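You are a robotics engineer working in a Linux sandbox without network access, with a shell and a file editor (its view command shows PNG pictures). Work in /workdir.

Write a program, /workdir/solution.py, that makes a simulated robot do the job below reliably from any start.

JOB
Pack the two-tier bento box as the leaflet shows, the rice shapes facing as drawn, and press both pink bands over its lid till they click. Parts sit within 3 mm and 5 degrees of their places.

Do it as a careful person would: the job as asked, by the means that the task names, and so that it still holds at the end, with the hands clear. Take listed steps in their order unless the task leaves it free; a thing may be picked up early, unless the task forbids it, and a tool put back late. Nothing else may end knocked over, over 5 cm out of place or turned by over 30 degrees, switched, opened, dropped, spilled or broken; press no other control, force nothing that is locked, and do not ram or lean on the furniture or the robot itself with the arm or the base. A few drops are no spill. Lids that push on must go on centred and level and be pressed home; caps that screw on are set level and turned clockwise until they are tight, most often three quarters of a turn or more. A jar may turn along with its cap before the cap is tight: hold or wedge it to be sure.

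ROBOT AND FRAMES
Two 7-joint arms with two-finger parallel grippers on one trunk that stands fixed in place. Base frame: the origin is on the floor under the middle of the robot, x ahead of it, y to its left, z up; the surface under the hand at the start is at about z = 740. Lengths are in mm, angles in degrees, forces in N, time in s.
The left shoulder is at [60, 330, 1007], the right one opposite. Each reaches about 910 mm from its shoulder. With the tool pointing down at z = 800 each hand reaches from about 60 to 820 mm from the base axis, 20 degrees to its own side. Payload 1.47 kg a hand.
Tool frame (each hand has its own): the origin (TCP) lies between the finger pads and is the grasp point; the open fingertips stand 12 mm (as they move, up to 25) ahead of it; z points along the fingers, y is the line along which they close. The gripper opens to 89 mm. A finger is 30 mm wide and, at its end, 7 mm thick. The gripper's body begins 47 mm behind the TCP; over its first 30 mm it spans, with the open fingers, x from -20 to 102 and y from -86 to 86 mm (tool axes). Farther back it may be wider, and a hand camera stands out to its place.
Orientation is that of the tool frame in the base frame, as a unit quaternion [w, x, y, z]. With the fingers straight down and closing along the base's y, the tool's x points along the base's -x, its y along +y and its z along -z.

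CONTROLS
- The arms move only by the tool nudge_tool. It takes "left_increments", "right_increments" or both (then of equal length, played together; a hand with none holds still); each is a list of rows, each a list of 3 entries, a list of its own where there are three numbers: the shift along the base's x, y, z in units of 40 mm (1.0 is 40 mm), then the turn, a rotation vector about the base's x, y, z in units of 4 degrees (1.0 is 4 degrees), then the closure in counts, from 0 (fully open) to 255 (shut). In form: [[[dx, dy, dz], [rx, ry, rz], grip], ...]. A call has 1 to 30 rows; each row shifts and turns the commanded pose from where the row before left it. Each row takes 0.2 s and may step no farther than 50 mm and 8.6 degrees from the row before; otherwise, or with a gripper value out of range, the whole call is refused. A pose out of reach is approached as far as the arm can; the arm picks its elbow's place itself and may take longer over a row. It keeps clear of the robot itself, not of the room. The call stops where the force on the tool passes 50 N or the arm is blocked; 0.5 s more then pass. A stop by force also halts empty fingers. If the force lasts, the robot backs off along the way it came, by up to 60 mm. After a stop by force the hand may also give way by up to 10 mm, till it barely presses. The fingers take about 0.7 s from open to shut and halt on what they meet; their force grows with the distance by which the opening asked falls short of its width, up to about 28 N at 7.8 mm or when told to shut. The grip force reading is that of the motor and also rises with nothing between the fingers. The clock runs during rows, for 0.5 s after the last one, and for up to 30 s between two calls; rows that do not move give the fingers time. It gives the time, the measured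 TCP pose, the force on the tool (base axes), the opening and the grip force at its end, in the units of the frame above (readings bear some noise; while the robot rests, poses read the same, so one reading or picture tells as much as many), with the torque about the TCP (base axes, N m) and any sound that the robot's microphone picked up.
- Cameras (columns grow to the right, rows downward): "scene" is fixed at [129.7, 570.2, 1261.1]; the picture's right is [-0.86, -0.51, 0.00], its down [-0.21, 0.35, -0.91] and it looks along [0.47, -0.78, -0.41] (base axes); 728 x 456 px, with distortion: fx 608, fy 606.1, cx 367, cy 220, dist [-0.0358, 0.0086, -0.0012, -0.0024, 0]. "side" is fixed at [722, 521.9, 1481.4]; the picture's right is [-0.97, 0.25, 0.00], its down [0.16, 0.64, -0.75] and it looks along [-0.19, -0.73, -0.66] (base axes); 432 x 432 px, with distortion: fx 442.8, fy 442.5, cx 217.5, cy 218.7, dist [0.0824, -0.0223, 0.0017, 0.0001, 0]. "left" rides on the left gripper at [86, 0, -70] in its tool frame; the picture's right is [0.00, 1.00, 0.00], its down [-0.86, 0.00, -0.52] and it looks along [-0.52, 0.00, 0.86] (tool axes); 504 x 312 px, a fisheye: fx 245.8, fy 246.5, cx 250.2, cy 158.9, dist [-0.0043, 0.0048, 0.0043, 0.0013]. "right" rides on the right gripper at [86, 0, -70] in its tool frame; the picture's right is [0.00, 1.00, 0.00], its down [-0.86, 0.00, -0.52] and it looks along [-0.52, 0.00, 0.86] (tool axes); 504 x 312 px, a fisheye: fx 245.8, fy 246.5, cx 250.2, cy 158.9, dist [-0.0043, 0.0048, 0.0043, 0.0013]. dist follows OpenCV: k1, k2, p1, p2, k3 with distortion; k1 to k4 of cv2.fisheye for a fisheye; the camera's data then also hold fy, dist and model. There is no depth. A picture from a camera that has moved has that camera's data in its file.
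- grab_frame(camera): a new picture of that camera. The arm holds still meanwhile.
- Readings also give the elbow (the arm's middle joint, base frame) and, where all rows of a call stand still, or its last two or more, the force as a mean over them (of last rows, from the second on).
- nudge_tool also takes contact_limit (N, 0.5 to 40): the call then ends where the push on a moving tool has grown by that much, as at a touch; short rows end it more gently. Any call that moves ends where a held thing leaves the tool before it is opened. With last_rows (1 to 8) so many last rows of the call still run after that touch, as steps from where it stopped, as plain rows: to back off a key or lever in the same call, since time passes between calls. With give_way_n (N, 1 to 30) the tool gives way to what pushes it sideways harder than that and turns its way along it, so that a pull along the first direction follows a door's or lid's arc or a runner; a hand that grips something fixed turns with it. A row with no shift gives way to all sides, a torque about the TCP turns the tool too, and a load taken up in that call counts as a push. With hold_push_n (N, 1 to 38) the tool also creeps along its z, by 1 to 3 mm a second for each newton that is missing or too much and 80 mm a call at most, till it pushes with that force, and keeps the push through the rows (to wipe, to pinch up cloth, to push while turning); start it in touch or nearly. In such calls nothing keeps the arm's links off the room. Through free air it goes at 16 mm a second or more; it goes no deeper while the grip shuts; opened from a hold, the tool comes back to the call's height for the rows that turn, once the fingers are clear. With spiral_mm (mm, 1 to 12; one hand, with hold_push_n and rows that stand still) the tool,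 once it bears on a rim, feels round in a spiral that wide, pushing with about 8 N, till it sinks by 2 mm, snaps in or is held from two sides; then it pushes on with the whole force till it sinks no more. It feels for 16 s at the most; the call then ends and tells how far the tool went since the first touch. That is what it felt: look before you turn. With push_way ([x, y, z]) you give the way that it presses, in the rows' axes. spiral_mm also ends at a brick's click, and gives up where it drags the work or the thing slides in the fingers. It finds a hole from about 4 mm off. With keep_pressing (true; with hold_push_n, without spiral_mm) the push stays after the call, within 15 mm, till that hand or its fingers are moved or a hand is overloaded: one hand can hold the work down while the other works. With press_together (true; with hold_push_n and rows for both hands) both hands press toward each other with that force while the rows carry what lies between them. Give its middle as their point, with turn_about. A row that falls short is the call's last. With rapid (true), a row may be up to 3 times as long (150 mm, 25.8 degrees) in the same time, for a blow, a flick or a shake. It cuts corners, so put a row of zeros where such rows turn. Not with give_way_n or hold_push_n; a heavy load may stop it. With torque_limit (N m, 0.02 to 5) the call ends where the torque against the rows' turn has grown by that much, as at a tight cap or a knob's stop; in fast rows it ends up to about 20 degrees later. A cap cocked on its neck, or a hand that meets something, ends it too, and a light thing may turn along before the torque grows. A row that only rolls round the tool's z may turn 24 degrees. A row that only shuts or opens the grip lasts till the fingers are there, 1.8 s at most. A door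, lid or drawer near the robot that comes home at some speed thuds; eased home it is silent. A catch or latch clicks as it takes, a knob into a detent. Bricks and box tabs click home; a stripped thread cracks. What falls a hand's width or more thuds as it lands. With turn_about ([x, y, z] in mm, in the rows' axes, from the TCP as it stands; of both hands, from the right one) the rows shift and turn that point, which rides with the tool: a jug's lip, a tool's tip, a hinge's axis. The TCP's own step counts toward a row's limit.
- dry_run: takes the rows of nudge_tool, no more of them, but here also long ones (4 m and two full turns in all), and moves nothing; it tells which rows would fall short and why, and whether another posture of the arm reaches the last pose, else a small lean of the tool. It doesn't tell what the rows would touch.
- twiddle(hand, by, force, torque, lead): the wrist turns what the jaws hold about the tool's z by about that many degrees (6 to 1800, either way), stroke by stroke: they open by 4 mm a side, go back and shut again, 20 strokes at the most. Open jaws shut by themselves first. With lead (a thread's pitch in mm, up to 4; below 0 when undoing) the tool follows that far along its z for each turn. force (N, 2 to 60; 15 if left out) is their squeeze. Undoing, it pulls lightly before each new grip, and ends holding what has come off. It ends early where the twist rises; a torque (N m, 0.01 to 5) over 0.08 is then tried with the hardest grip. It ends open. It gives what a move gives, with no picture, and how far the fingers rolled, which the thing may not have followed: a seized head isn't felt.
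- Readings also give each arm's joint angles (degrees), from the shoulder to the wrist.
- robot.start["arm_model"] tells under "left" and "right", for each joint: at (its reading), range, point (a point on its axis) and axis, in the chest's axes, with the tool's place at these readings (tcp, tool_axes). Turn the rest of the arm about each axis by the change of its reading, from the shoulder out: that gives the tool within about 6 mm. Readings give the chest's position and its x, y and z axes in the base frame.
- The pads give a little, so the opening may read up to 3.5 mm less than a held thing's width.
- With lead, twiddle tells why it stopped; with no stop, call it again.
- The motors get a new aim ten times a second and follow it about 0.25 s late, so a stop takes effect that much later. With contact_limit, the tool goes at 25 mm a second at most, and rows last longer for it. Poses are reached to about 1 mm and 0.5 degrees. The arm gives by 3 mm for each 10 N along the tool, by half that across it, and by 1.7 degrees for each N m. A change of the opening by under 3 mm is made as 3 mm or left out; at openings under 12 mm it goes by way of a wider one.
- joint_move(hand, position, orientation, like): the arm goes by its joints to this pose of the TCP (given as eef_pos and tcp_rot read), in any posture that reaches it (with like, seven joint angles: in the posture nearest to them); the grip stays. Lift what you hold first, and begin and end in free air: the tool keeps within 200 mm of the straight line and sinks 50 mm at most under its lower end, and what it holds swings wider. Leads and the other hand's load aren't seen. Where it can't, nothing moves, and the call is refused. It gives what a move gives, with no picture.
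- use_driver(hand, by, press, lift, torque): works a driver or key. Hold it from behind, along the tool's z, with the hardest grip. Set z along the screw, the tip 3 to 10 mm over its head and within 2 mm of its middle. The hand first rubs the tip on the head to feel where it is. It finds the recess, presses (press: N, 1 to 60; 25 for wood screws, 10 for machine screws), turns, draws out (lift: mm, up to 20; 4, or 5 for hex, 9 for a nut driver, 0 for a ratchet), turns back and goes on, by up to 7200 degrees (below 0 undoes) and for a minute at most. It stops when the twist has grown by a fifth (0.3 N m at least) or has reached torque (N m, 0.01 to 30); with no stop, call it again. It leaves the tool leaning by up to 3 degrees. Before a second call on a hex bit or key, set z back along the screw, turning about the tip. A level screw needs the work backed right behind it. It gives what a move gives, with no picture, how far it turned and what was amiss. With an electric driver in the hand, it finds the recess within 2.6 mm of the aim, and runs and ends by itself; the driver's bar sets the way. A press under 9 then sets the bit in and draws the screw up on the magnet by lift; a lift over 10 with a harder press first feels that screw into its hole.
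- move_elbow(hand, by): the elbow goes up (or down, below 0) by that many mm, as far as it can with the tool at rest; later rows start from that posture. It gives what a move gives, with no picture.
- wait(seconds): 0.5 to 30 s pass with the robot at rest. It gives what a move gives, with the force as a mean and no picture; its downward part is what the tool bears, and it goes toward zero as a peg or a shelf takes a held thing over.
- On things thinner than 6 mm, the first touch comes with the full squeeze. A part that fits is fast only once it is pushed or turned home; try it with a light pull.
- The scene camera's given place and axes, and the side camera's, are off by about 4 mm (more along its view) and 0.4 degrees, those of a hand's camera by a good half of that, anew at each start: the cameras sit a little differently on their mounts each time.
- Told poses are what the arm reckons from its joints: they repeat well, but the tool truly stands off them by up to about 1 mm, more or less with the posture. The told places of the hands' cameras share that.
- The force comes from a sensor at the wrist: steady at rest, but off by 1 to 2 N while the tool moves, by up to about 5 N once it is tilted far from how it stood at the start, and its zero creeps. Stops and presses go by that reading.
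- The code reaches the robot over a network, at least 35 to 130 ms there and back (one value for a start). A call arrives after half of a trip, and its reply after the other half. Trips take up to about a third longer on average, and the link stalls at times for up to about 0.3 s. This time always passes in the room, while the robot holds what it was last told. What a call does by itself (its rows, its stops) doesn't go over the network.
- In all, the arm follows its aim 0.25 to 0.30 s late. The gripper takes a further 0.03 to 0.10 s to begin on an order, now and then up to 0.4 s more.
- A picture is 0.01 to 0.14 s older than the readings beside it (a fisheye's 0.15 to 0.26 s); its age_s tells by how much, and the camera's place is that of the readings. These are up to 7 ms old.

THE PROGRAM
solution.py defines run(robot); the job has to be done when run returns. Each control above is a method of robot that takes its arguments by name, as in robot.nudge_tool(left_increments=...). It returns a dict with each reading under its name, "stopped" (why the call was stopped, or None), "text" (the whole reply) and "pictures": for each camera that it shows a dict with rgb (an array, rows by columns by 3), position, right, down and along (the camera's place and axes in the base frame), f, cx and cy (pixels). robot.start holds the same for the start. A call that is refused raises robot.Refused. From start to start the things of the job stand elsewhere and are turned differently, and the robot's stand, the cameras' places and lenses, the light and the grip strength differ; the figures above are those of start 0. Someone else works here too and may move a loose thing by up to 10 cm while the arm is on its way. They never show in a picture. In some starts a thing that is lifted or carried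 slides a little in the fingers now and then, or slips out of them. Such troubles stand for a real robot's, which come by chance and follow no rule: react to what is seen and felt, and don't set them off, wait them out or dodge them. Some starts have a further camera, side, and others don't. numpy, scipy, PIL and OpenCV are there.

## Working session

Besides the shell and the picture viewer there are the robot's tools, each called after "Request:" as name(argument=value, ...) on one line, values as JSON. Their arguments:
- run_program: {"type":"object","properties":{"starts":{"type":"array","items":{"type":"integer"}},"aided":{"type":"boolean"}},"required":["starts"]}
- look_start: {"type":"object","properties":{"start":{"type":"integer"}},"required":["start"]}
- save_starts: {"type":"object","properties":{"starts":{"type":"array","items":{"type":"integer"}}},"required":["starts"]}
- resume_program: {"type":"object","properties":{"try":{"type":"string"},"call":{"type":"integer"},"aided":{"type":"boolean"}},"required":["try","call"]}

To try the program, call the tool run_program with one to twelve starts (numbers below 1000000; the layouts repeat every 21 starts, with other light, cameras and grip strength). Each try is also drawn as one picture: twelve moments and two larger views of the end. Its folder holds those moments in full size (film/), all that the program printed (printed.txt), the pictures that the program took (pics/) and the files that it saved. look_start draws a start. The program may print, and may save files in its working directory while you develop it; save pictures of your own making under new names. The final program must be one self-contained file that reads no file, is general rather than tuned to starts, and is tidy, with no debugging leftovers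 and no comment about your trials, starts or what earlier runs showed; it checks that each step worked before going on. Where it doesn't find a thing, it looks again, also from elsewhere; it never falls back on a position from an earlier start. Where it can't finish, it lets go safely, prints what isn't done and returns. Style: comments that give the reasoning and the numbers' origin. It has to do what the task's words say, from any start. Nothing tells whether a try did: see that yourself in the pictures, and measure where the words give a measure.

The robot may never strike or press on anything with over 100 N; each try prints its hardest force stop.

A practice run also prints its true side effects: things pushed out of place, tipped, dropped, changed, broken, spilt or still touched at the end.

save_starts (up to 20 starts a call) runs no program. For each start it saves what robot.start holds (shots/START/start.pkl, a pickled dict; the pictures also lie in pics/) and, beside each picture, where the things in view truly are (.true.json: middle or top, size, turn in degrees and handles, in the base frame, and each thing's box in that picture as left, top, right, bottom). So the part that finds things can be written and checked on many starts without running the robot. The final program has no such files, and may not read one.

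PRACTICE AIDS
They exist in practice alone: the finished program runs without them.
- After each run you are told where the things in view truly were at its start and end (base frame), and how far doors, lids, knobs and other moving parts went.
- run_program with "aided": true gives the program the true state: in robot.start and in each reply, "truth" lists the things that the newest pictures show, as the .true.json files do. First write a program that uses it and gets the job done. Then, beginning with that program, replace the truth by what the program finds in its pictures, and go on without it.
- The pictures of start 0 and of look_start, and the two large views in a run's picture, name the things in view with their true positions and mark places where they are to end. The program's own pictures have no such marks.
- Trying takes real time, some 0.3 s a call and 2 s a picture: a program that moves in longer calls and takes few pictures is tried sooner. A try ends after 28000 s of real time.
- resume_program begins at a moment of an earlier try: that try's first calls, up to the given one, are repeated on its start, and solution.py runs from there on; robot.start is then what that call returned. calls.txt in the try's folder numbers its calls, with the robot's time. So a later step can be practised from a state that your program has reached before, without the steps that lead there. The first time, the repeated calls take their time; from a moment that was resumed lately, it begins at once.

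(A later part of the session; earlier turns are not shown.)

```bash
cd /workdir && ls && wc -l src/*.py && cat build.sh
```

```text
bento.py
build.sh
cal.py
cam.py
det.py
dims.py
ds.pkl
ds.py
dv.py
e1.py
e10.py
e11.py
e12.py
e13.py
e14.py
e15.py
e16.py
e17.py
e18.py
e2.py
e3.py
e4.py
e5.py
e6.py
e7.py
e8.py
e9.py
ed.py
fcal.pkl
fcal.py
fcal2.py
leaf.py
lf1.py
lf2.py
lg.sh
mk.sh
mm.py
mont.py
off.py
pics
rim.py
runs
rv.py
shots
solution.py
src
start0
t.py
tr.py
v
worlds.pkl
xlib.py
   93 src/a_base.py
  151 src/b_shapes.py
  290 src/c_camera.py
  230 src/d_world.py
  267 src/e_arm.py
  136 src/f_grasps.py
  346 src/g_job.py
   73 src/z_dev.py
 1586 total
cat src/[a-y]_*.py > bento.py; cat bento.py src/z_dev.py > solution.py
```

```bash
cd /workdir && cat src/a_base.py src/b_shapes.py
```

```text
"""Packs the two-tier bento box as its leaflet shows.

The hand cameras survey the table and every part is fitted to its outline in the pictures. The
box is carried to a clear place that both arms reach. Each part is then fetched with a grasp that
is planned round its neighbours, set down on the way where it has to be gripped otherwise, put in
its place, measured there and corrected if need be. Lengths are in mm, angles in degrees, forces
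in N; a pose is a 4 x 4 matrix in the base frame unless its name says otherwise.
"""
import itertools
from collections import namedtuple
from functools import lru_cache

import cv2
import numpy as np
from scipy import ndimage
from scipy.linalg import block_diag
from scipy.optimize import least_squares
from scipy.sparse.csgraph import dijkstra
from scipy.spatial import ConvexHull, cKDTree
from scipy.spatial.transform import Rotation

TABLE = 740.0
UP = np.array([0.0, 0.0, 1.0])


class Setback(Exception):
    """A step did not work out; the job looks again and has another go."""


# ---------------------------------------------------------------------------------------- poses

def shift(x=0.0, y=0.0, z=0.0):
    pose = np.eye(4)
    pose[:3, 3] = x, y, z
    return pose


def turn(x=0.0, y=0.0, z=0.0):
    """The pose of a rotation vector."""
    pose = np.eye(4)
    pose[:3, :3] = cv2.Rodrigues(np.radians([x, y, z], dtype=float))[0]
    return pose


def inverse(pose):
    return np.linalg.inv(pose)


def carry(pose, points):
    return points @ pose[:3, :3].T + pose[:3, 3]


def unit(vectors):
    return vectors / np.maximum(np.linalg.norm(vectors, axis=-1, keepdims=True), 1e-9)


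def rotation_between(a, b):
    """The rotation vector, in base axes, that turns pose a into pose b."""
    return Rotation.from_matrix(b[:3, :3] @ a[:3, :3].T).as_rotvec(degrees=True)


def angle_between(a, b):
    return np.degrees(np.arccos(np.clip(unit(a) @ unit(b), -1, 1)))


def distance(a, b):
    return np.linalg.norm(a[:3, 3] - b[:3, 3])


def yaw_of(pose):
    return np.degrees(np.arctan2(pose[1, 0] - pose[0, 1], pose[0, 0] + pose[1, 1]))


def tilt_of(pose):
    return angle_between(pose[:3, 2], UP)


def wrap(angle, period=360):
    return (angle + period / 2) % period - period / 2


def about(point, rotation):
    """The motion that turns about a point."""
    return shift(*point) @ rotation @ shift(*-np.asarray(point))


def ramp(value, zero, one):
    return np.clip((value - zero) / (one - zero), 0, 1)


# Fingers straight down, closing along y.
DOWN = turn(y=180)


# --------------------------------------------------------------------------------------- shapes
# Each part is a few convex pieces, with its origin in the middle of its foot. The sizes were
# measured on the parts with the hand cameras and the jaws.

def prism(circles, levels):
    """Corners of the hull of circles (x, y, radius), at levels (z, how far drawn in)."""
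    angles = np.radians(np.arange(0, 360, 11.25))
    points = np.array([(x + max(r - inset, 0) * np.cos(a), y + max(r - inset, 0) * np.sin(a), z)
                       for x, y, r in circles for z, inset in levels for a in angles])
    flat = len(levels) == 1
    return points[ConvexHull(points[:, :2] if flat else points).vertices]


def slab(half_x, half_y, heights, round_by=0.0, x=0.0, y=0.0):
    corners = [(x + i * (half_x - round_by), y + j * (half_y - round_by), round_by)
               for i in (-1, 1) for j in (-1, 1)]
    return prism(corners, [(z, 0) for z in heights])


def lathe(profile):
    """A body of revolution from its (radius, z) pairs."""
    return prism([(0, 0, 50)], [(z, 50 - r) for r, z in profile])


def ball(radius, middle):
    """A ball whose middle stands so high over its flat foot."""
    rise = np.linspace(np.arcsin(-middle / radius), np.pi / 2, 14)
    return lathe(zip(radius * np.cos(rise), middle + radius * np.sin(rise)))


def walls(foot, rim):
    """Floor and 4 mm walls of the box or the tier."""
    return ([slab(87, 48, (foot, foot + 4))]
            + [slab(2, 48, (foot, rim), x=85 * s) for s in (-1, 1)]
            + [slab(87, 2, (foot, rim), y=46 * s) for s in (-1, 1)])


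def skin(corners, step):
    """Points about a step apart all over a convex piece."""
    points = [corners]
    for triangle in corners[ConvexHull(corners).simplices]:
        n = int(np.ptp(triangle, axis=0).max() * 1.5 / step) + 1
        i, j = np.triu_indices(n + 1)
        points.append(np.stack([i, j - i, n - j], 1) / n @ triangle)
    points = np.vstack(points)
    return points[np.unique(np.round(points / step), axis=0, return_index=True)[1]]


class Shape:
    """looks: (colour, piece) pairs whose outlines show in a picture. solids: what is in the way.
    section: the height at which the part is searched for. repeat: the turn after which it looks
    the same, 0 if it is round. sides: the turns that lay it on each side that it may fall on."""

    def __init__(self, looks, section, repeat, solids=None, sides=(), step=2.0):
        self.looks, self.section, self.repeat, self.sides = looks, section, repeat, sides
        self.solids = solids or [piece for _, piece in looks]
        self.bounds = np.array([(piece.min(0), piece.max(0)) for piece in self.solids])
        self.corners = np.vstack(self.solids)
        self.skin = np.vstack([skin(piece, step) for piece in self.solids])
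        self.height = self.corners[:, 2].max()
        self.middle = np.array([0, 0, self.height / 2])
        self.radius = np.linalg.norm(self.corners[:, :2], axis=1).max()
        self.symmetries = [turn(z=yaw) for yaw in range(0, 360, repeat or 15)]


RICE_LEVELS = [(0, 2.5), (1, .7), (3, 0), (23, 0), (25.2, .8), (26.2, 2.5)]
# The leaflet leans back by 30 degrees, and others stand in line with it. The origin is its
# lower right corner.
LEAFLETS = np.array([(x, y, z) for y in (0, 900) for x, z in ((0, 0), (150, 260), (170, 0))], float)

LYING = turn(x=90)

SHAPES = {
    'leaflets': Shape([], 0, 360, [LEAFLETS], step=7),
    'tray': Shape([('slate', slab(160, 87, (0, 9), 14))], 9, 180, step=4),
    'box': Shape([('red', slab(83.2, 44.4, (44.3,), 1.5))], 44, 180,
                 walls(0, 45) + [slab(11, 54, (1, 8), x=55 * s) for s in (-1, 1)]),
    'tier': Shape([('red', slab(83.2, 44.4, (50.3,), 1.5))], 50, 180, walls(6, 51) + [slab(82, 43, (0, 6))]),
    'lid': Shape([('red', slab(24, 7, (14, 39), 1.5)), ('black', slab(87, 48, (6, 14), 5))], 30, 180,
                 [slab(24, 7, (14, 39)), slab(87, 48, (0, 15))]),
    'band': Shape([('pink', slab(11, 53, (92, 100)))]
                  + [('pink', slab(11, 2, (0, 92), y=51 * s)) for s in (-1, 1)], 96, 180),
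    'divider': Shape([('green', slab(2, 43.5, (0, 33)))], 28, 180),
    'rack': Shape([], 0, 180, [slab(85, 32, (0, 8)), slab(85, 32, (8, 20))]),
    # Two lobes and a tip; the tip points along -y.
    'heart': Shape([('rose', prism([(10.3 * s, 8.3, 12), (0, -15.7, 4.7)], RICE_LEVELS)) for s in (-1, 1)],
                   16, 360, sides=[LYING @ turn(z=roll) for roll in (-50.6, 50.6, 180)]),
    # The origin is under its red dot, and one corner points along +y.
    'triangle': Shape([('white', prism([(-14.2, -8.2, 8.5), (14.2, -8.2, 8.5), (0, 16.4, 8.5)], RICE_LEVELS)),
                       ('red', lathe([(5, 26), (5, 26.4)]))], 16, 120, sides=[LYING]),
    'cup': Shape([('orange', lathe([(14.7, 0), (20.2, 20)]))], 15, 0, sides=[turn(x=75)]),
    'roll': Shape([('yellow', lathe([(16.5, 0), (17.6, 1.2), (17.6, 24.6), (16.5, 25.8)]))], 16, 0, sides=[LYING]),
    'pot': Shape([('blue', lathe([(14.7, 18), (14.7, 27), (13.7, 28)])), ('sauce', lathe([(12, 0), (12, 18)]))],
                 22, 0, sides=[turn(x=82)]),
    'fish cake': Shape([('white', lathe([(16, 0), (16.9, 1), (16.9, 19), (16, 20)]))], 15, 0, sides=[LYING]),
    'tomato': Shape([('tomato', ball(12.9, 12))], 13, 0),
    'meatball': Shape([('brown', ball(13.2, 12.3))], 13, 0),
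}
BALLS = ('tomato', 'meatball')
FOOD = ('roll', 'cup', 'pot', 'heart', 'triangle', 'fish cake') + BALLS


class Thing:
    def __init__(self, kind, pose):
        self.kind, self.shape, self.pose = kind, SHAPES[kind], pose
        self.score = 0.0
        # Pictures taken since it last moved.
        self.pictures = []
        self.skinned = None, None

    @property
    def skin(self):
        """Points all over it, and their lowest and highest coordinates."""
        if self.skinned[0] is not self.pose:
            points = carry(self.pose, self.shape.skin)
            self.skinned = self.pose, (points, points.min(0), points.max(0))
        return self.skinned[1]

    @property
    def middle(self):
        return carry(self.pose, self.shape.middle)


# ---------------------------------------------------------------------------------- the gripper

def tip_ahead(opening):
    """How far the fingertips stand ahead of the TCP: the fingers swing on 55 mm links."""
    return np.sqrt(55 ** 2 - (opening / 2 - 8.93) ** 2) - 29.94


@lru_cache(maxsize=None)
def hand_boxes(opening):
    """Low and high corners of boxes round the gripper, in the tool frame, as the other hand's
    camera shows it. The first eight are the fingers and their links."""
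    pad, tip = opening / 2, tip_ahead(opening)
    finger = [((-15.5, pad, tip - 40), (15.5, pad + 7, tip)),
              ((-8, pad, tip - 42), (8, pad + 13.2, tip - 7.5)),
              ((-15, pad, tip - 64), (15, pad + 17, tip - 40)),
              ((-8, pad, -90), (8, 55 + .36 * opening, tip - 50))]
    mirrored = [((x0, -y1, z0), (x1, -y0, z1)) for (x0, y0, z0), (x1, y1, z1) in finger]
    body = [((-25, -53, -100), (31, 53, -47)), ((-38, -55, -180), (38, 55, -100)),
            ((-40, -40, -303), (40, 40, -180)), ((-57, -17, -123), (-30, 17, -80))]
    camera = [((73, -15, -101), (112, 15, -63)), ((30, -6, -128), (85, 6, -85))]
    return np.array(finger + mirrored + body + camera)


def box_corners(boxes):
    pick = np.array(list(itertools.product((0, 1), repeat=3)))
    return boxes[:, pick, np.arange(3)]
```

```bash
cd /workdir && cat src/c_camera.py
```

```text
# ------------------------------------------------------------------------------------- pictures

# Colours after white balance, as angle and length of (log R/G, log B/G) and as brightness:
# (hue, its spread, least and most length, least and most brightness), read off the parts.
COLOURS = {
    'red': (-3, 11, .40, 9, 20, 999),
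    'tomato': (-8, 9, .60, 9, 50, 999),
    'orange': (-27, 14, .58, 9, 30, 999),
    'brown': (-22, 14, .22, 1.1, 10, 999),
    'yellow': (-78, 18, .55, 9, 40, 999),
    'green': (-128, 32, .25, 9, 15, 999),
    'blue': (122, 30, .50, 9, 30, 999),
    'slate': (130, 40, .08, .50, 25, 200),
    'pink': (19, 15, .17, 9, 50, 999),
    'rose': (12, 13, .17, .9, 40, 999),
    'white': (0, 999, -1, .24, 80, 999),
    'black': (0, 999, -1, .20, -99, 85),
    'sauce': (0, 999, -1, 9, -99, 36),
}
# The camera's nominal place on the gripper; the columns are the picture's right, down and along.
MOUNT = shift(86, 0, -70) @ turn(y=-31.16) @ turn(z=90)
# Edges of one open finger that show against anything (tool frame), and how many points on each.
FINGER_EDGES = [((-10.99, 44.83, 11.74), (9.01, 44.74, 11.63), 20),
                ((-13.92, 44.43, 7.01), (-13.43, 44.20, -17.97), 24),
                ((16.35, 51.18, 9.12), (16.87, 50.85, 1.16), 10),
                ((10.75, 56.38, -7.17), (11.45, 55.89, -19.17), 14),
                ((15.08, 50.00, 11.35), (15.04, 47.80, 11.36), 5)]


def fisheye(lens, points):
    """Pixels of points in the camera's own frame."""
    across = np.maximum(np.hypot(points[..., 0], points[..., 1]), 1e-9)
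    angle = np.arctan2(across, points[..., 2])
    square, k = angle * angle, lens['dist']
    scale = angle * (1 + square * (k[0] + square * (k[1] + square * (k[2] + square * k[3])))) / across
    return np.stack([lens['f'] * scale * points[..., 0] + lens['cx'],
                     lens['fy'] * scale * points[..., 1] + lens['cy']], -1)


def sample(image, pixels):
    pixels = pixels.astype(np.float32)
    return cv2.remap(image, pixels[..., 0], pixels[..., 1], cv2.INTER_LINEAR)


def peak(rows, index):
    """Where the parabola through each row's entry and its two neighbours peaks."""
    index = np.clip(index, 1, rows.shape[1] - 2)
    a, b, c = (rows[np.arange(len(rows)), index + i] for i in (-1, 0, 1))
    return index + np.clip((a - c) / (2 * np.minimum(a - 2 * b + c, -1e-6)), -1, 1)


def find_mount(frames):
    """The camera's true place on the gripper, from where the open fingers show. In the mean of
    many frames the room blurs away and the dark fingers stay sharp."""
    grey = np.mean([frame['rgb'].mean(2) for frame in frames], 0)
    edges = [(np.linspace(a, b, n) * (1, s, 1), s) for s in (-1, 1) for a, b, n in FINGER_EDGES]
    points = np.vstack([p for p, _ in edges])
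    along = np.vstack([np.gradient(p, axis=0) for p, _ in edges])
    middles = np.vstack([np.tile((5, 47 * s, -5), (len(p), 1)) for p, s in edges])

    def mount(error):
        return MOUNT @ shift(*error[:3]) @ turn(*-error[3:])

    def pixels(error, which=points):
        return fisheye(frames[0], carry(inverse(mount(error)), which))

    error = np.zeros(6)
    for reach in (14, 6, 3, 2):
        at = pixels(error)
        normal = unit(pixels(error, points + along) - at)[:, ::-1] * (-1, 1)
        normal *= np.sign(((at - pixels(error, middles)) * normal).sum(1))[:, None]
        steps = np.arange(-reach - 1, reach + 1.1, .25)
        line = at[:, None] + normal[:, None] * steps[:, None]
        profile = ndimage.map_coordinates(grey, [line[..., 1], line[..., 0]])
        rise = profile[:, 6:] - profile[:, :-6]
        seen = at + normal * (steps[3] + .25 * peak(rise, rise.argmax(1)))[:, None]
        # Mounts are off by about 2.5 mm and 0.25 degrees; edges are good to 0.6 px.
        error = least_squares(lambda e: np.r_[((pixels(e) - seen) * normal).sum(1),
                                              .6 * e[:3] / 2.5, .6 * e[3:] / .25],
                              error, loss='soft_l1', f_scale=.5).x
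    return mount(error)


def find_white(frames):
    """Gains that make paper and plaster neutral. They are the pale things that stand behind the
    parts; glare on the wood would mislead."""
    behind = np.mgrid[900:1400:15, -700:600:15, TABLE:TABLE + 1].reshape(3, -1).T
    pale = []
    for frame in frames:
        pixels = fisheye(frame, carry(inverse(frame['tool'] @ MOUNT), behind))
        inside = (np.abs(pixels - (250, 100)) < (215, 92)).all(1)
        pale.append(frame['rgb'][tuple(pixels[inside, ::-1].astype(int).T)] + 1.0)
    pale = np.vstack(pale)
    pale = pale[(pale.min(1) > .7 * pale.max(1)) & (pale.max(1) < 250) & (pale.min(1) > 100)]
    return np.median(pale.mean(1, keepdims=True) / pale, 0) if len(pale) > 30 else np.ones(3)


class View:
    """What a hand's camera has before it, with the tool at a pose and the jaws at an opening."""

    def __init__(self, lens, tool, opening, mount):
        self.lens, self.tool = lens, tool
        self.eye, self.to_camera = (tool @ mount)[:3, 3], inverse(tool @ mount)
        # The lens lights a circle of 265 px; the fingers and the gripper's body hide the rest.
        self.clear = np.zeros(lens['rgb'].shape[:2], np.uint8)
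        cv2.circle(self.clear, (round(lens['cx']), round(lens['cy'])), 255, 1, -1)
        self.clear[:2] = self.clear[292:] = self.clear[:, :3] = self.clear[:, -3:] = 0
        for box in box_corners(hand_boxes(round(opening))[:8]):
            self.paint(self.clear, carry(tool, box), 0, 2)

    def pixels(self, points):
        return fisheye(self.lens, carry(self.to_camera, points))

    def outline(self, corners, step):
        """Points a step apart on a convex piece's outline, with their outward normals."""
        rays = corners - self.eye
        ahead = unit(unit(rays).mean(0))
        right = unit(np.cross(ahead, (.31, .89, .33)))
        flat = rays @ np.array([right, np.cross(ahead, right)]).T / np.maximum(rays @ ahead, 1)[:, None]
        loop = corners[cv2.convexHull(flat.astype(np.float32), returnPoints=False)[:, 0]]
        sides = np.roll(loop, -1, 0) - loop
        # Lengths as they show: a side that runs along the ray gets no points.
        lengths = np.linalg.norm(np.cross(sides, unit(loop - self.eye)), axis=1) + 1e-9
        ends = np.cumsum(lengths)
        at = np.arange(min(step, ends[-1]) / 2, ends[-1], step)
        side = np.searchsorted(ends, at)
        points = loop[side] + sides[side] * (1 - (ends[side] - at) / lengths[side])[:, None]
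        return points, unit(np.cross(sides[side], points - self.eye))

    def paint(self, mask, corners, value, grow):
        points, _ = self.outline(corners, 3)
        if carry(self.to_camera, points)[:, 2].max() > 0:
            polygon = [np.round(self.pixels(points)).astype(np.int32)]
            cv2.fillPoly(mask, polygon, value)
            cv2.polylines(mask, polygon, True, value, 2 * grow)

    def shows(self, points):
        pixels = np.round(self.pixels(points)).astype(int)
        rows, columns = self.clear.shape
        return self.clear[np.clip(pixels[..., 1], 0, rows - 1), np.clip(pixels[..., 0], 0, columns - 1)] > 0


class Picture(View):
    """A hand camera's frame, to which the tool's pose and opening of that moment were added."""

    def __init__(self, frame, mount, white):
        super().__init__(frame, frame['tool'], frame['opening'], mount)
        self.rgb = (frame['rgb'] * white).astype(np.float32)
        smooth = cv2.GaussianBlur(self.rgb, (0, 0), .7)
        logs = np.log(smooth + 8)
        a, b = logs[..., 0] - logs[..., 1], logs[..., 2] - logs[..., 1]
        self.hue, self.vivid, self.bright = np.degrees(np.arctan2(b, a)), np.hypot(a, b), smooth.max(2)
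        self.shares = {}

    def share(self, colour):
        """How much each pixel is of that colour, 0 to 1."""
        if colour not in self.shares:
            hue, spread, dull, vivid, dark, bright = COLOURS[colour]
            share = ramp(np.abs(wrap(self.hue - hue)), 1.3 * spread, .7 * spread)
            share *= ramp(self.vivid, dull - .05, dull + .05) * ramp(self.vivid, vivid + .05, vivid - .05)
            share *= ramp(self.bright, dark - 12, dark + 12) * ramp(self.bright, bright + 12, bright - 12)
            if colour == 'brown':
                # Wood in shadow is as brown as the meatball, but neither speckled nor glossy.
                grey = np.log(self.rgb.sum(2) + 24)
                speckle = np.abs(cv2.GaussianBlur(grey, (0, 0), 1) - cv2.GaussianBlur(grey, (0, 0), 2.5))
                speckle = cv2.GaussianBlur(np.minimum(speckle, .08), (0, 0), 1.5)
                share = cv2.GaussianBlur(share, (0, 0), 1.5) * ramp(speckle, .005, .04)
            if colour == 'white':
                # Glare makes the wood and the tray pale too, but seldom quite as pale.
                share *= ramp(self.vivid, .35, .07) * (1 - self.share('slate') * ramp(self.bright, 175, 145))
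            self.shares[colour] = share.astype(np.float32)
        return self.shares[colour]


def hidden(points, eye, things, grow=.5):
    """Which points have one of the things between them and the eye."""
    result = np.zeros(len(points), bool)
    for thing in things:
        to_thing = inverse(thing.pose)
        start = carry(to_thing, points)[:, None]
        way = carry(to_thing, eye) - start
        way = np.where(np.abs(way) < 1e-6, 1e-6, way)
        low = (thing.shape.bounds[:, 0] - grow - start) / way
        high = (thing.shape.bounds[:, 1] + grow - start) / way
        enter, leave = np.minimum(low, high).max(2), np.maximum(low, high).min(2)
        result |= ((np.maximum(enter, .01) < leave) & (enter < 1)).any(1)
    return result


# ------------------------------------------------------------------------------------- fitting

# How far a fit may stray from its start: x, y, z, then the turns about them.
STANDING = np.array([30, 30, .02, .02, .02, 60])
ROUGH = np.array([30, 30, 2, .02, .02, 60])
FREE = np.array([30, 30, 10, 25, 25, 60])
# In the tool's axes: between the pads a thing can only slide and turn about the closing line.
IN_HAND = np.array([4, .3, 4, .1, 8, .1])
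# Brightness counts half as much as colour, since shadows and glare make edges too.
EDGE_WEIGHTS = (np.eye(3) - .5 / 3).astype(np.float32)


def visible_outline(thing, pose, picture, others):
    """For each colour the points of a thing's outline that a picture shows, with normals."""
    pieces = [(colour, carry(pose, piece)) for colour, piece in thing.shape.looks]
    step = np.clip(thing.shape.radius / 12, 2, 8)
    outlines = [picture.outline(piece, step) for _, piece in pieces]
    for i, ((colour, _), (points, normals)) in enumerate(zip(pieces, outlines)):
        keep = picture.shows(points + 2 * normals) & picture.shows(points)
        if not keep.any():
            continue
        keep &= ~hidden(points, picture.eye, others)
        probes = picture.pixels(points + normals)
        for j, (loop, _) in enumerate(outlines):
            # A piece that stands on another colour keeps its outline there.
            if j != i and (pieces[j][0] == colour or j < i):
                polygon = picture.pixels(loop).astype(np.float32)
                keep &= [cv2.pointPolygonTest(polygon, tuple(p), False) < 0 for p in probes.tolist()]
        if keep.any():
            yield colour, points[keep], normals[keep]


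def find_edges(picture, colour, points, normals, reach):
    """Looks across an outline, up to reach px, for the step from a colour to anything else.
    Returns the offsets in px, px per mm, how well each step fits, and the colour's step at the
    outline itself, both 0 to 1."""
    at = picture.pixels(points)
    across = picture.pixels(points + normals) - at
    scale = np.linalg.norm(across, axis=1)
    steps = np.arange(-reach - 3, reach + 3.1, .5)
    line = at[:, None] + unit(across)[:, None] * steps[:, None]
    rise = ndimage.gaussian_filter1d(sample(picture.rgb, line), 1.4, axis=1, order=1)
    # Highlights on the black rims outshine the lining's edge, so there only a fall in red counts.
    rise = np.maximum(rise @ (-1, .5, .5), 0) if colour == 'red' else np.linalg.norm(rise @ EDGE_WEIGHTS, axis=2)
    rise = 2 * rise[:, 6:-6]
    share = ndimage.uniform_filter1d(sample(picture.share(colour), line), 5, axis=1)
    inside, outside = share[:, 2:-10], share[:, 10:-2]
    contrast = .15 + .25 * inside + .6 * np.maximum(inside - outside, 0)
    steps = steps[6:-6]
    crest = rise >= ndimage.maximum_filter1d(rise, 3, axis=1)
    crest[:, [0, -1]] = False
    merit = crest * np.sqrt(rise) * contrast * np.exp(-.5 * (steps / reach) ** 2)
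    best, rows = merit.argmax(1), np.arange(len(at))
    quality = crest[rows, best] * ramp(rise[rows, best], 1, 9) * contrast[rows, best]
    return steps[0] + .5 * peak(rise, best), scale, quality, (inside - outside)[:, len(steps) // 2]


class Fit:
    """edges: the share of the outline that lies on an edge. contrast: how much more of the
    thing's colour shows just inside the outline than just outside. points: how many were seen."""

    def __init__(self, pose, edges=0.0, contrast=0.0, points=0):
        self.pose, self.edges, self.contrast, self.points = pose, edges, contrast, points
        self.merit = max(contrast, 0) * edges ** .5


def fit(thing, start, pictures, others, freedom, reaches=(6, 4, 2.5, 2, 2), anchor=None, axes=np.eye(3)):
    """Moves a pose until the thing's outlines lie on edges. The arm's told pose errs by about
    0.5 mm and 0.3 degrees, so the thing may show a little aside in each picture. It may not in
    the anchor picture: the pose then holds for the tool as it stood for that one."""
    others = [o for o in others if o is not thing and o.kind not in ('leaflets', 'tray')
              and distance(o.pose, start) < o.shape.radius + 220]
    slack = [.01 if p is anchor else .5 + .005 * np.linalg.norm(p.eye - start[:3, 3]) for p in pictures]
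    frame = np.kron(np.eye(2), axes)
    prior = block_diag(frame @ np.diag(1.0 / freedom ** 2) @ frame.T, np.diag(np.repeat(slack, 3) ** -2.0))
    pose, moved = start, np.zeros(len(prior))
    for reach in reaches:
        middle, rows = carry(pose, thing.shape.middle), []
        for i, picture in enumerate(pictures):
            aside = slice(6 + 3 * i, 9 + 3 * i)
            for colour, points, normals in visible_outline(thing, shift(*moved[aside]) @ pose, picture, others):
                offset, scale, quality, contrast = find_edges(picture, colour, points, normals, reach)
                slope = np.zeros((len(points), len(moved)))
                slope[:, :3] = slope[:, aside] = normals
                slope[:, 3:6] = np.radians(np.cross(points - middle, normals))
                rows.append(np.c_[offset, quality, contrast, scale, slope * scale[:, None]])
        if not rows:
            return Fit(pose)
        rows = np.vstack(rows)
        (offset, quality, contrast, scale), slope, step = rows.T[:4], rows[:, 4:], np.zeros(len(moved))
        for spread in np.array([1, .6, .35, .25]) * reach:
            # Neighbouring points share their errors, so each counts as good to 2 px only.
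            weight = quality / (1 + ((offset - slope @ step) / spread) ** 2) / 4
            step = np.linalg.solve(slope.T * weight @ slope + prior, slope.T * weight @ offset - prior @ moved)
        moved += step
        pose = shift(*step[:3]) @ about(middle, turn(*step[3:6])) @ pose
    if not thing.shape.repeat:
        pose = pose @ turn(z=-yaw_of(inverse(start) @ pose))
    on_edge = quality * np.exp(-.5 * ((offset - slope @ step) / np.maximum(.7, .5 * scale)) ** 2)
    return Fit(pose, on_edge.mean(), contrast.sum() / (len(rows) + 10), len(rows))
```

```bash
cd /workdir && cat src/d_world.py
```

```text
# ------------------------------------------------------------------------------ finding things

CELL = 2.0
# In this order, so that what is large and plain is known before what could be mistaken for it.
KIT = (['tray'], ['box', 'tier'], ['lid'], ['band'] * 2, ['divider'] * 4, ['roll'] * 2, ['pot'], ['heart'] * 2,
       ['triangle', 'fish cake'], ['cup'] * 2, ['tomato'], ['meatball'])


def cells(x_range, y_range):
    return np.stack(np.meshgrid(np.arange(*x_range, CELL), np.arange(*y_range, CELL), indexing='ij'), -1)


def section(grid, heights, pictures, image_of, known=()):
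    """The mean of what the pictures show at a layer of points, and its weight. Inside a part all
    pictures agree on its colour. Pixels that show known things are left out."""
    points = np.dstack([grid, np.broadcast_to(heights, grid.shape[:2])]).astype(np.float32)
    total = weight = np.zeros(grid.shape[:2])
    for picture in pictures:
        mask = picture.clear.copy()
        for thing in known:
            floor = thing.kind in ('box', 'tier', 'tray')
            for piece in thing.shape.solids[floor:5]:
                picture.paint(mask, carry(thing.pose, piece), 0, 2)
        pixels = picture.pixels(points)
        steep = sample(mask, pixels) * unit(points - picture.eye)[..., 2] ** 2
        total, weight = total + steep * sample(image_of(picture), pixels), weight + steep
    return total / (weight + 1e-6), ramp(weight, 0, 1)


def stencils(shape, yaw):
    """A shape's section from above, and a ring round it."""
    size = int(shape.radius / CELL) + 8
    inside = np.zeros((2 * size + 1, 2 * size + 1), np.uint8)
    for colour, piece in shape.looks:
        if colour == shape.looks[0][0] and piece[:, 2].max() >= shape.section:
            corners = (carry(turn(z=yaw), piece)[:, 1::-1] / CELL + size) * 16
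            cv2.fillConvexPoly(inside, cv2.convexHull(np.round(corners).astype(np.int32)), 1, shift=4)
    away = ndimage.distance_transform_edt(1 - inside) * CELL
    return inside.astype(np.float32), ((away > 4) & (away < 13)).astype(np.float32)


def spots(shape, grid, share, weight, count):
    """The best places and turns for a shape in a section: (contrast, x, y, yaw)."""
    yaws = np.arange(0, shape.repeat or 1, min(30, 400 / shape.radius))
    both, contrasts = np.dstack([share * weight, weight]).astype(np.float32), []
    for yaw in yaws:
        inside, ring = (cv2.filter2D(both, -1, s / s.sum(), borderType=cv2.BORDER_CONSTANT)
                        for s in stencils(shape, yaw))
        contrasts.append(inside[..., 0] / (.7 * inside[..., 1] + .3) - ring[..., 0] / (ring[..., 1] + .05))
    contrast = np.max(contrasts, 0)
    i, j = np.nonzero((contrast >= ndimage.maximum_filter(contrast, 11)) & (contrast > .04))
    return [(contrast[i[k], j[k]], *grid[i[k], j[k]], yaws[np.argmax([c[i[k], j[k]] for c in contrasts])])
            for k in np.argsort(-contrast[i, j])[:count]]


def step_in(profile, width):
    """The index at which a profile rises most."""
    return np.argmax(np.convolve(np.pad(profile, width, 'edge'), np.repeat([1, -1], width), 'valid'))


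def warmth(picture):
    """Wood is much redder than it is blue, wall and paper are not."""
    return ramp(np.log((picture.rgb[..., 0] + 8) / (picture.rgb[..., 2] + 8)), .05, .35).astype(np.float32)


def nearest(pictures, point, count):
    pictures = [picture for picture in pictures if picture.shows(point)]
    return sorted(pictures, key=lambda picture: np.linalg.norm(picture.eye - point))[:count]


class World:
    def __init__(self):
        # Until the table has been surveyed, the hands keep well over it and well off the wall.
        self.wall, self.floor, self.left = -460.0, TABLE + 140, -np.inf
        self.things = [Thing('leaflets', shift(850, -600, TABLE))]

    def of(self, *kinds):
        return [thing for thing in self.things if thing.kind in kinds]

    def area(self):
        return (240, 990), (self.wall, 330)

    def mark_left(self):
        """Left of the kit stand other people's things, up to about 110 mm high."""
        self.left = max([self.left] + [thing.skin[2][1] + 12 for thing in self.things[1:]])

    def between(self, point):
        """The things that might hide a point, without the one that it lies in."""
        return [thing for thing in self.things if 20 < np.linalg.norm(thing.middle - point) < 200]

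    def ground(self, xy, without=None):
        """The height of what a thing would stand on there."""
        xy = np.asarray(xy, float)[..., :2]
        height = np.full(xy.shape[:-1], TABLE)
        for thing in self.of('tray', 'rack', 'box', 'tier'):
            if thing is not without:
                floor = thing.shape.bounds[0, 1]
                inside = (np.abs((xy - thing.pose[:2, 3]) @ thing.pose[:2, :2]) < floor[:2]).all(-1)
                height = np.where(inside, np.maximum(height, thing.pose[2, 3] + floor[2]), height)
        return height

    def room_gap(self, points):
        """How far points stay from the table, the wall and its window sill, the leaflets' plane
        and the robot's trunk."""
        x, y, z = np.moveaxis(points, -1, 0)
        sill = np.maximum.reduce([x - 520, y - self.wall - 45, np.abs(z - 1015) - 20])
        front, right = self.things[0].pose[:2, 3]
        leaflets = np.maximum.reduce([.866 * (front - x) + .5 * (z - TABLE), right - y, z - 1005])
        trunk = np.hypot(np.maximum(x - 20, 0), np.maximum(np.abs(y) - 150, 0)) - 90
        foreign = np.maximum(self.left - y, z - TABLE - 115)
        return np.minimum.reduce([z - self.floor, y - self.wall, sill, leaflets, foreign,
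                                  np.where(z < 1150, trunk, np.inf)])

    def gap(self, pose, boxes, ignore, limit):
        """How far boxes at a pose stay from the room and the things, up to a limit."""
        corners = carry(pose, box_corners(boxes))
        gap = min(limit, self.room_gap(corners).min())
        low, high = corners.min(1) - limit, corners.max(1) + limit
        for thing in self.things:
            points, first, last = thing.skin
            near = ((low < last) & (high > first)).all(1)
            if thing not in ignore and near.any():
                points = points[((points > low[near].min(0)) & (points < high[near].max(0))).all(1)]
                points = carry(inverse(pose), points)[:, None]
                outside = np.maximum(boxes[near, 0] - points, points - boxes[near, 1])
                gaps = np.linalg.norm(np.maximum(outside, 0), axis=2) + np.minimum(outside.max(2), 0)
                gap = gaps.min(initial=gap)
        return gap

    def find_wall(self, pictures):
        """The wall on the right is where the wood ends."""
        grid = cells((330, 800), (-720, -380))
        wood, weight = section(grid, TABLE, pictures, warmth)
        wood = (wood * weight).sum(0) / (weight.sum(0) + 1)
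        self.wall = grid[0, step_in(np.maximum.accumulate(wood), 6), 1] - CELL / 2

    def find_leaflets(self, pictures):
        grid = cells((800, 980), (self.wall + 20, self.wall + 560))
        paper, _ = section(grid, TABLE + 3, pictures, lambda picture: np.log(picture.rgb[..., 2] + 8))
        front = step_in(np.median(paper[:, 100:], 1), 3)
        right = step_in(np.median(paper[front:front + 5], 0), 20)
        self.things[0].pose = shift(*grid[front, right] - CELL, TABLE)

    def add_rack(self, pictures):
        """The dividers stand in a row in a rack, 8 mm over the table."""
        dividers = self.of('divider')
        middle = np.mean([divider.pose[:2, 3] for divider in dividers], 0)
        self.things.append(Thing('rack', shift(*middle, TABLE) @ turn(z=yaw_of(dividers[0].pose))))
        for divider in dividers:
            divider.pose = self.explain(divider, pictures, *divider.pose[:2, 3], yaw_of(divider.pose)).pose

    def clear_places(self, thing, near, rotation):
        """Three places on the table with room round them for a thing: (x, y, cost)."""
        grid = np.mgrid[300:641:20, self.wall + 130:self.left - 60:20].reshape(2, -1).T
        others = cKDTree(np.vstack([other.skin[0][::5, :2] for other in self.things if other is not thing]))
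        outline = carry(rotation, thing.shape.skin[::len(thing.shape.skin) // 60])[:, :2]
        room = others.query(grid[:, None] + outline, distance_upper_bound=70)[0].min(1)
        cost, places = np.maximum(65 - room, 0) / 8 + np.linalg.norm(grid - near, axis=1) / 80, []
        for _ in range(3):
            places.append((*grid[cost.argmin()], cost.min()))
            cost[np.linalg.norm(grid - places[-1][:2], axis=1) < 70] = np.inf
        return places

    def set_down(self, thing, pose):
        """The pose raised or lowered until the thing rests on the ground; by the tray's edge
        that may be either of two heights."""
        low = carry(pose, thing.shape.corners)[:, 2].min()
        around = carry(pose, thing.shape.middle)[:2] + [(0, 0), (6, 0), (-6, 0), (0, 6), (0, -6)]
        return [shift(z=height - low) @ pose for height in np.unique(self.ground(around, thing))]

    def refine(self, thing, start, pictures, anchor=None, reaches=(6, 4, 2.5, 2, 2)):
        """Fits a thing from a start. Food may lean on an edge, so it is tried with a free tilt
        too, but a small tilt is put down to the fit."""
        if thing.kind not in FOOD or thing.kind in BALLS or tilt_of(start) > 50:
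            return fit(thing, start, pictures, self.things, STANDING, reaches, anchor)
        free = fit(thing, start, pictures, self.things, FREE, reaches, anchor)
        upright = shift(*carry(free.pose, thing.shape.middle)) @ turn(z=yaw_of(free.pose))
        standing = max((fit(thing, pose, pictures, self.things, STANDING, reaches[1:], anchor)
                        for pose in self.set_down(thing, upright @ shift(*-thing.shape.middle))),
                       key=lambda result: result.merit)
        return free if 8 < tilt_of(free.pose) < 45 and free.merit > 1.05 * standing.merit else standing

    def explain(self, thing, pictures, x, y, yaw):
        """The best fit for a thing at a spot, standing or fallen over."""
        shape = thing.shape
        standing = [turn(z=yaw + more) for more in range(0, shape.repeat * (thing.kind in FOOD) or 1, 40)]
        lying = [turn(z=way) @ side for way in range(0, 360, 30) for side in shape.sides]
        pictures = nearest(pictures, np.array([x, y, TABLE + shape.section]), 8)

        def best(turns, count):
            rough = [fit(thing, start, pictures[:3], self.things, ROUGH, (9, 6, 3, 2)) for t in turns
                     for start in self.set_down(thing, shift(x, y) @ t @ shift(*-shape.middle))]
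            return sorted(rough, key=lambda result: -result.merit)[:count]

        return max((self.refine(thing, start, pictures) for rough in best(standing, 3) + best(lying, 1)
                    for start in self.set_down(thing, rough.pose)),
                   key=lambda result: result.merit * (1 if tilt_of(result.pose) < 50 else .9))

    def search(self, kinds, pictures, area):
        """Things of these kinds that are not known yet, in an area (x and y ranges). Kinds that
        share a colour are searched for together, and the best sharing out of the spots wins."""
        grid, options = cells(*area), {}
        for kind in dict.fromkeys(kinds):
            shape, options[kind] = SHAPES[kind], [None]
            heights = shape.section + (self.ground(grid) if kind in FOOD else TABLE)
            share, weight = section(grid, heights, pictures, lambda p: p.share(shape.looks[0][0]), self.things)
            places = spots(shape, grid, share, weight, len(kinds) + 3)
            for contrast, x, y, yaw in places:
                if contrast > .45 * places[0][0]:
                    thing = Thing(kind, shift(x, y, TABLE))
                    best = self.explain(thing, pictures, x, y, yaw)
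                    # Other people's things on the left include some that look much like food.
                    thing.pose, thing.score = best.pose, best.merit * (.4 if kind in FOOD and y > self.left else 1)
                    thing.contrast = contrast
                    options[kind] += [thing] * int(thing.score > .04)
        self.debug = options
        choices = ([thing for thing in choice if thing] for choice in itertools.product(*map(options.get, kinds)))
        return max((choice for choice in choices
                    if all(np.linalg.norm(a.middle - b.middle) > 22 for a, b in itertools.combinations(choice, 2))),
                   key=lambda choice: sum(thing.score for thing in choice))

    def search_again(self, thing, pictures, within):
        """The likeliest sighting of a thing that is no longer where it was, or None."""
        area = [(max(low, at - within), min(high, at + within)) for (low, high), at in zip(self.area(), thing.middle)]
        self.things.remove(thing)
        found = self.search([thing.kind], pictures, area)
        self.things.append(thing)
        return found[0] if found else None
```

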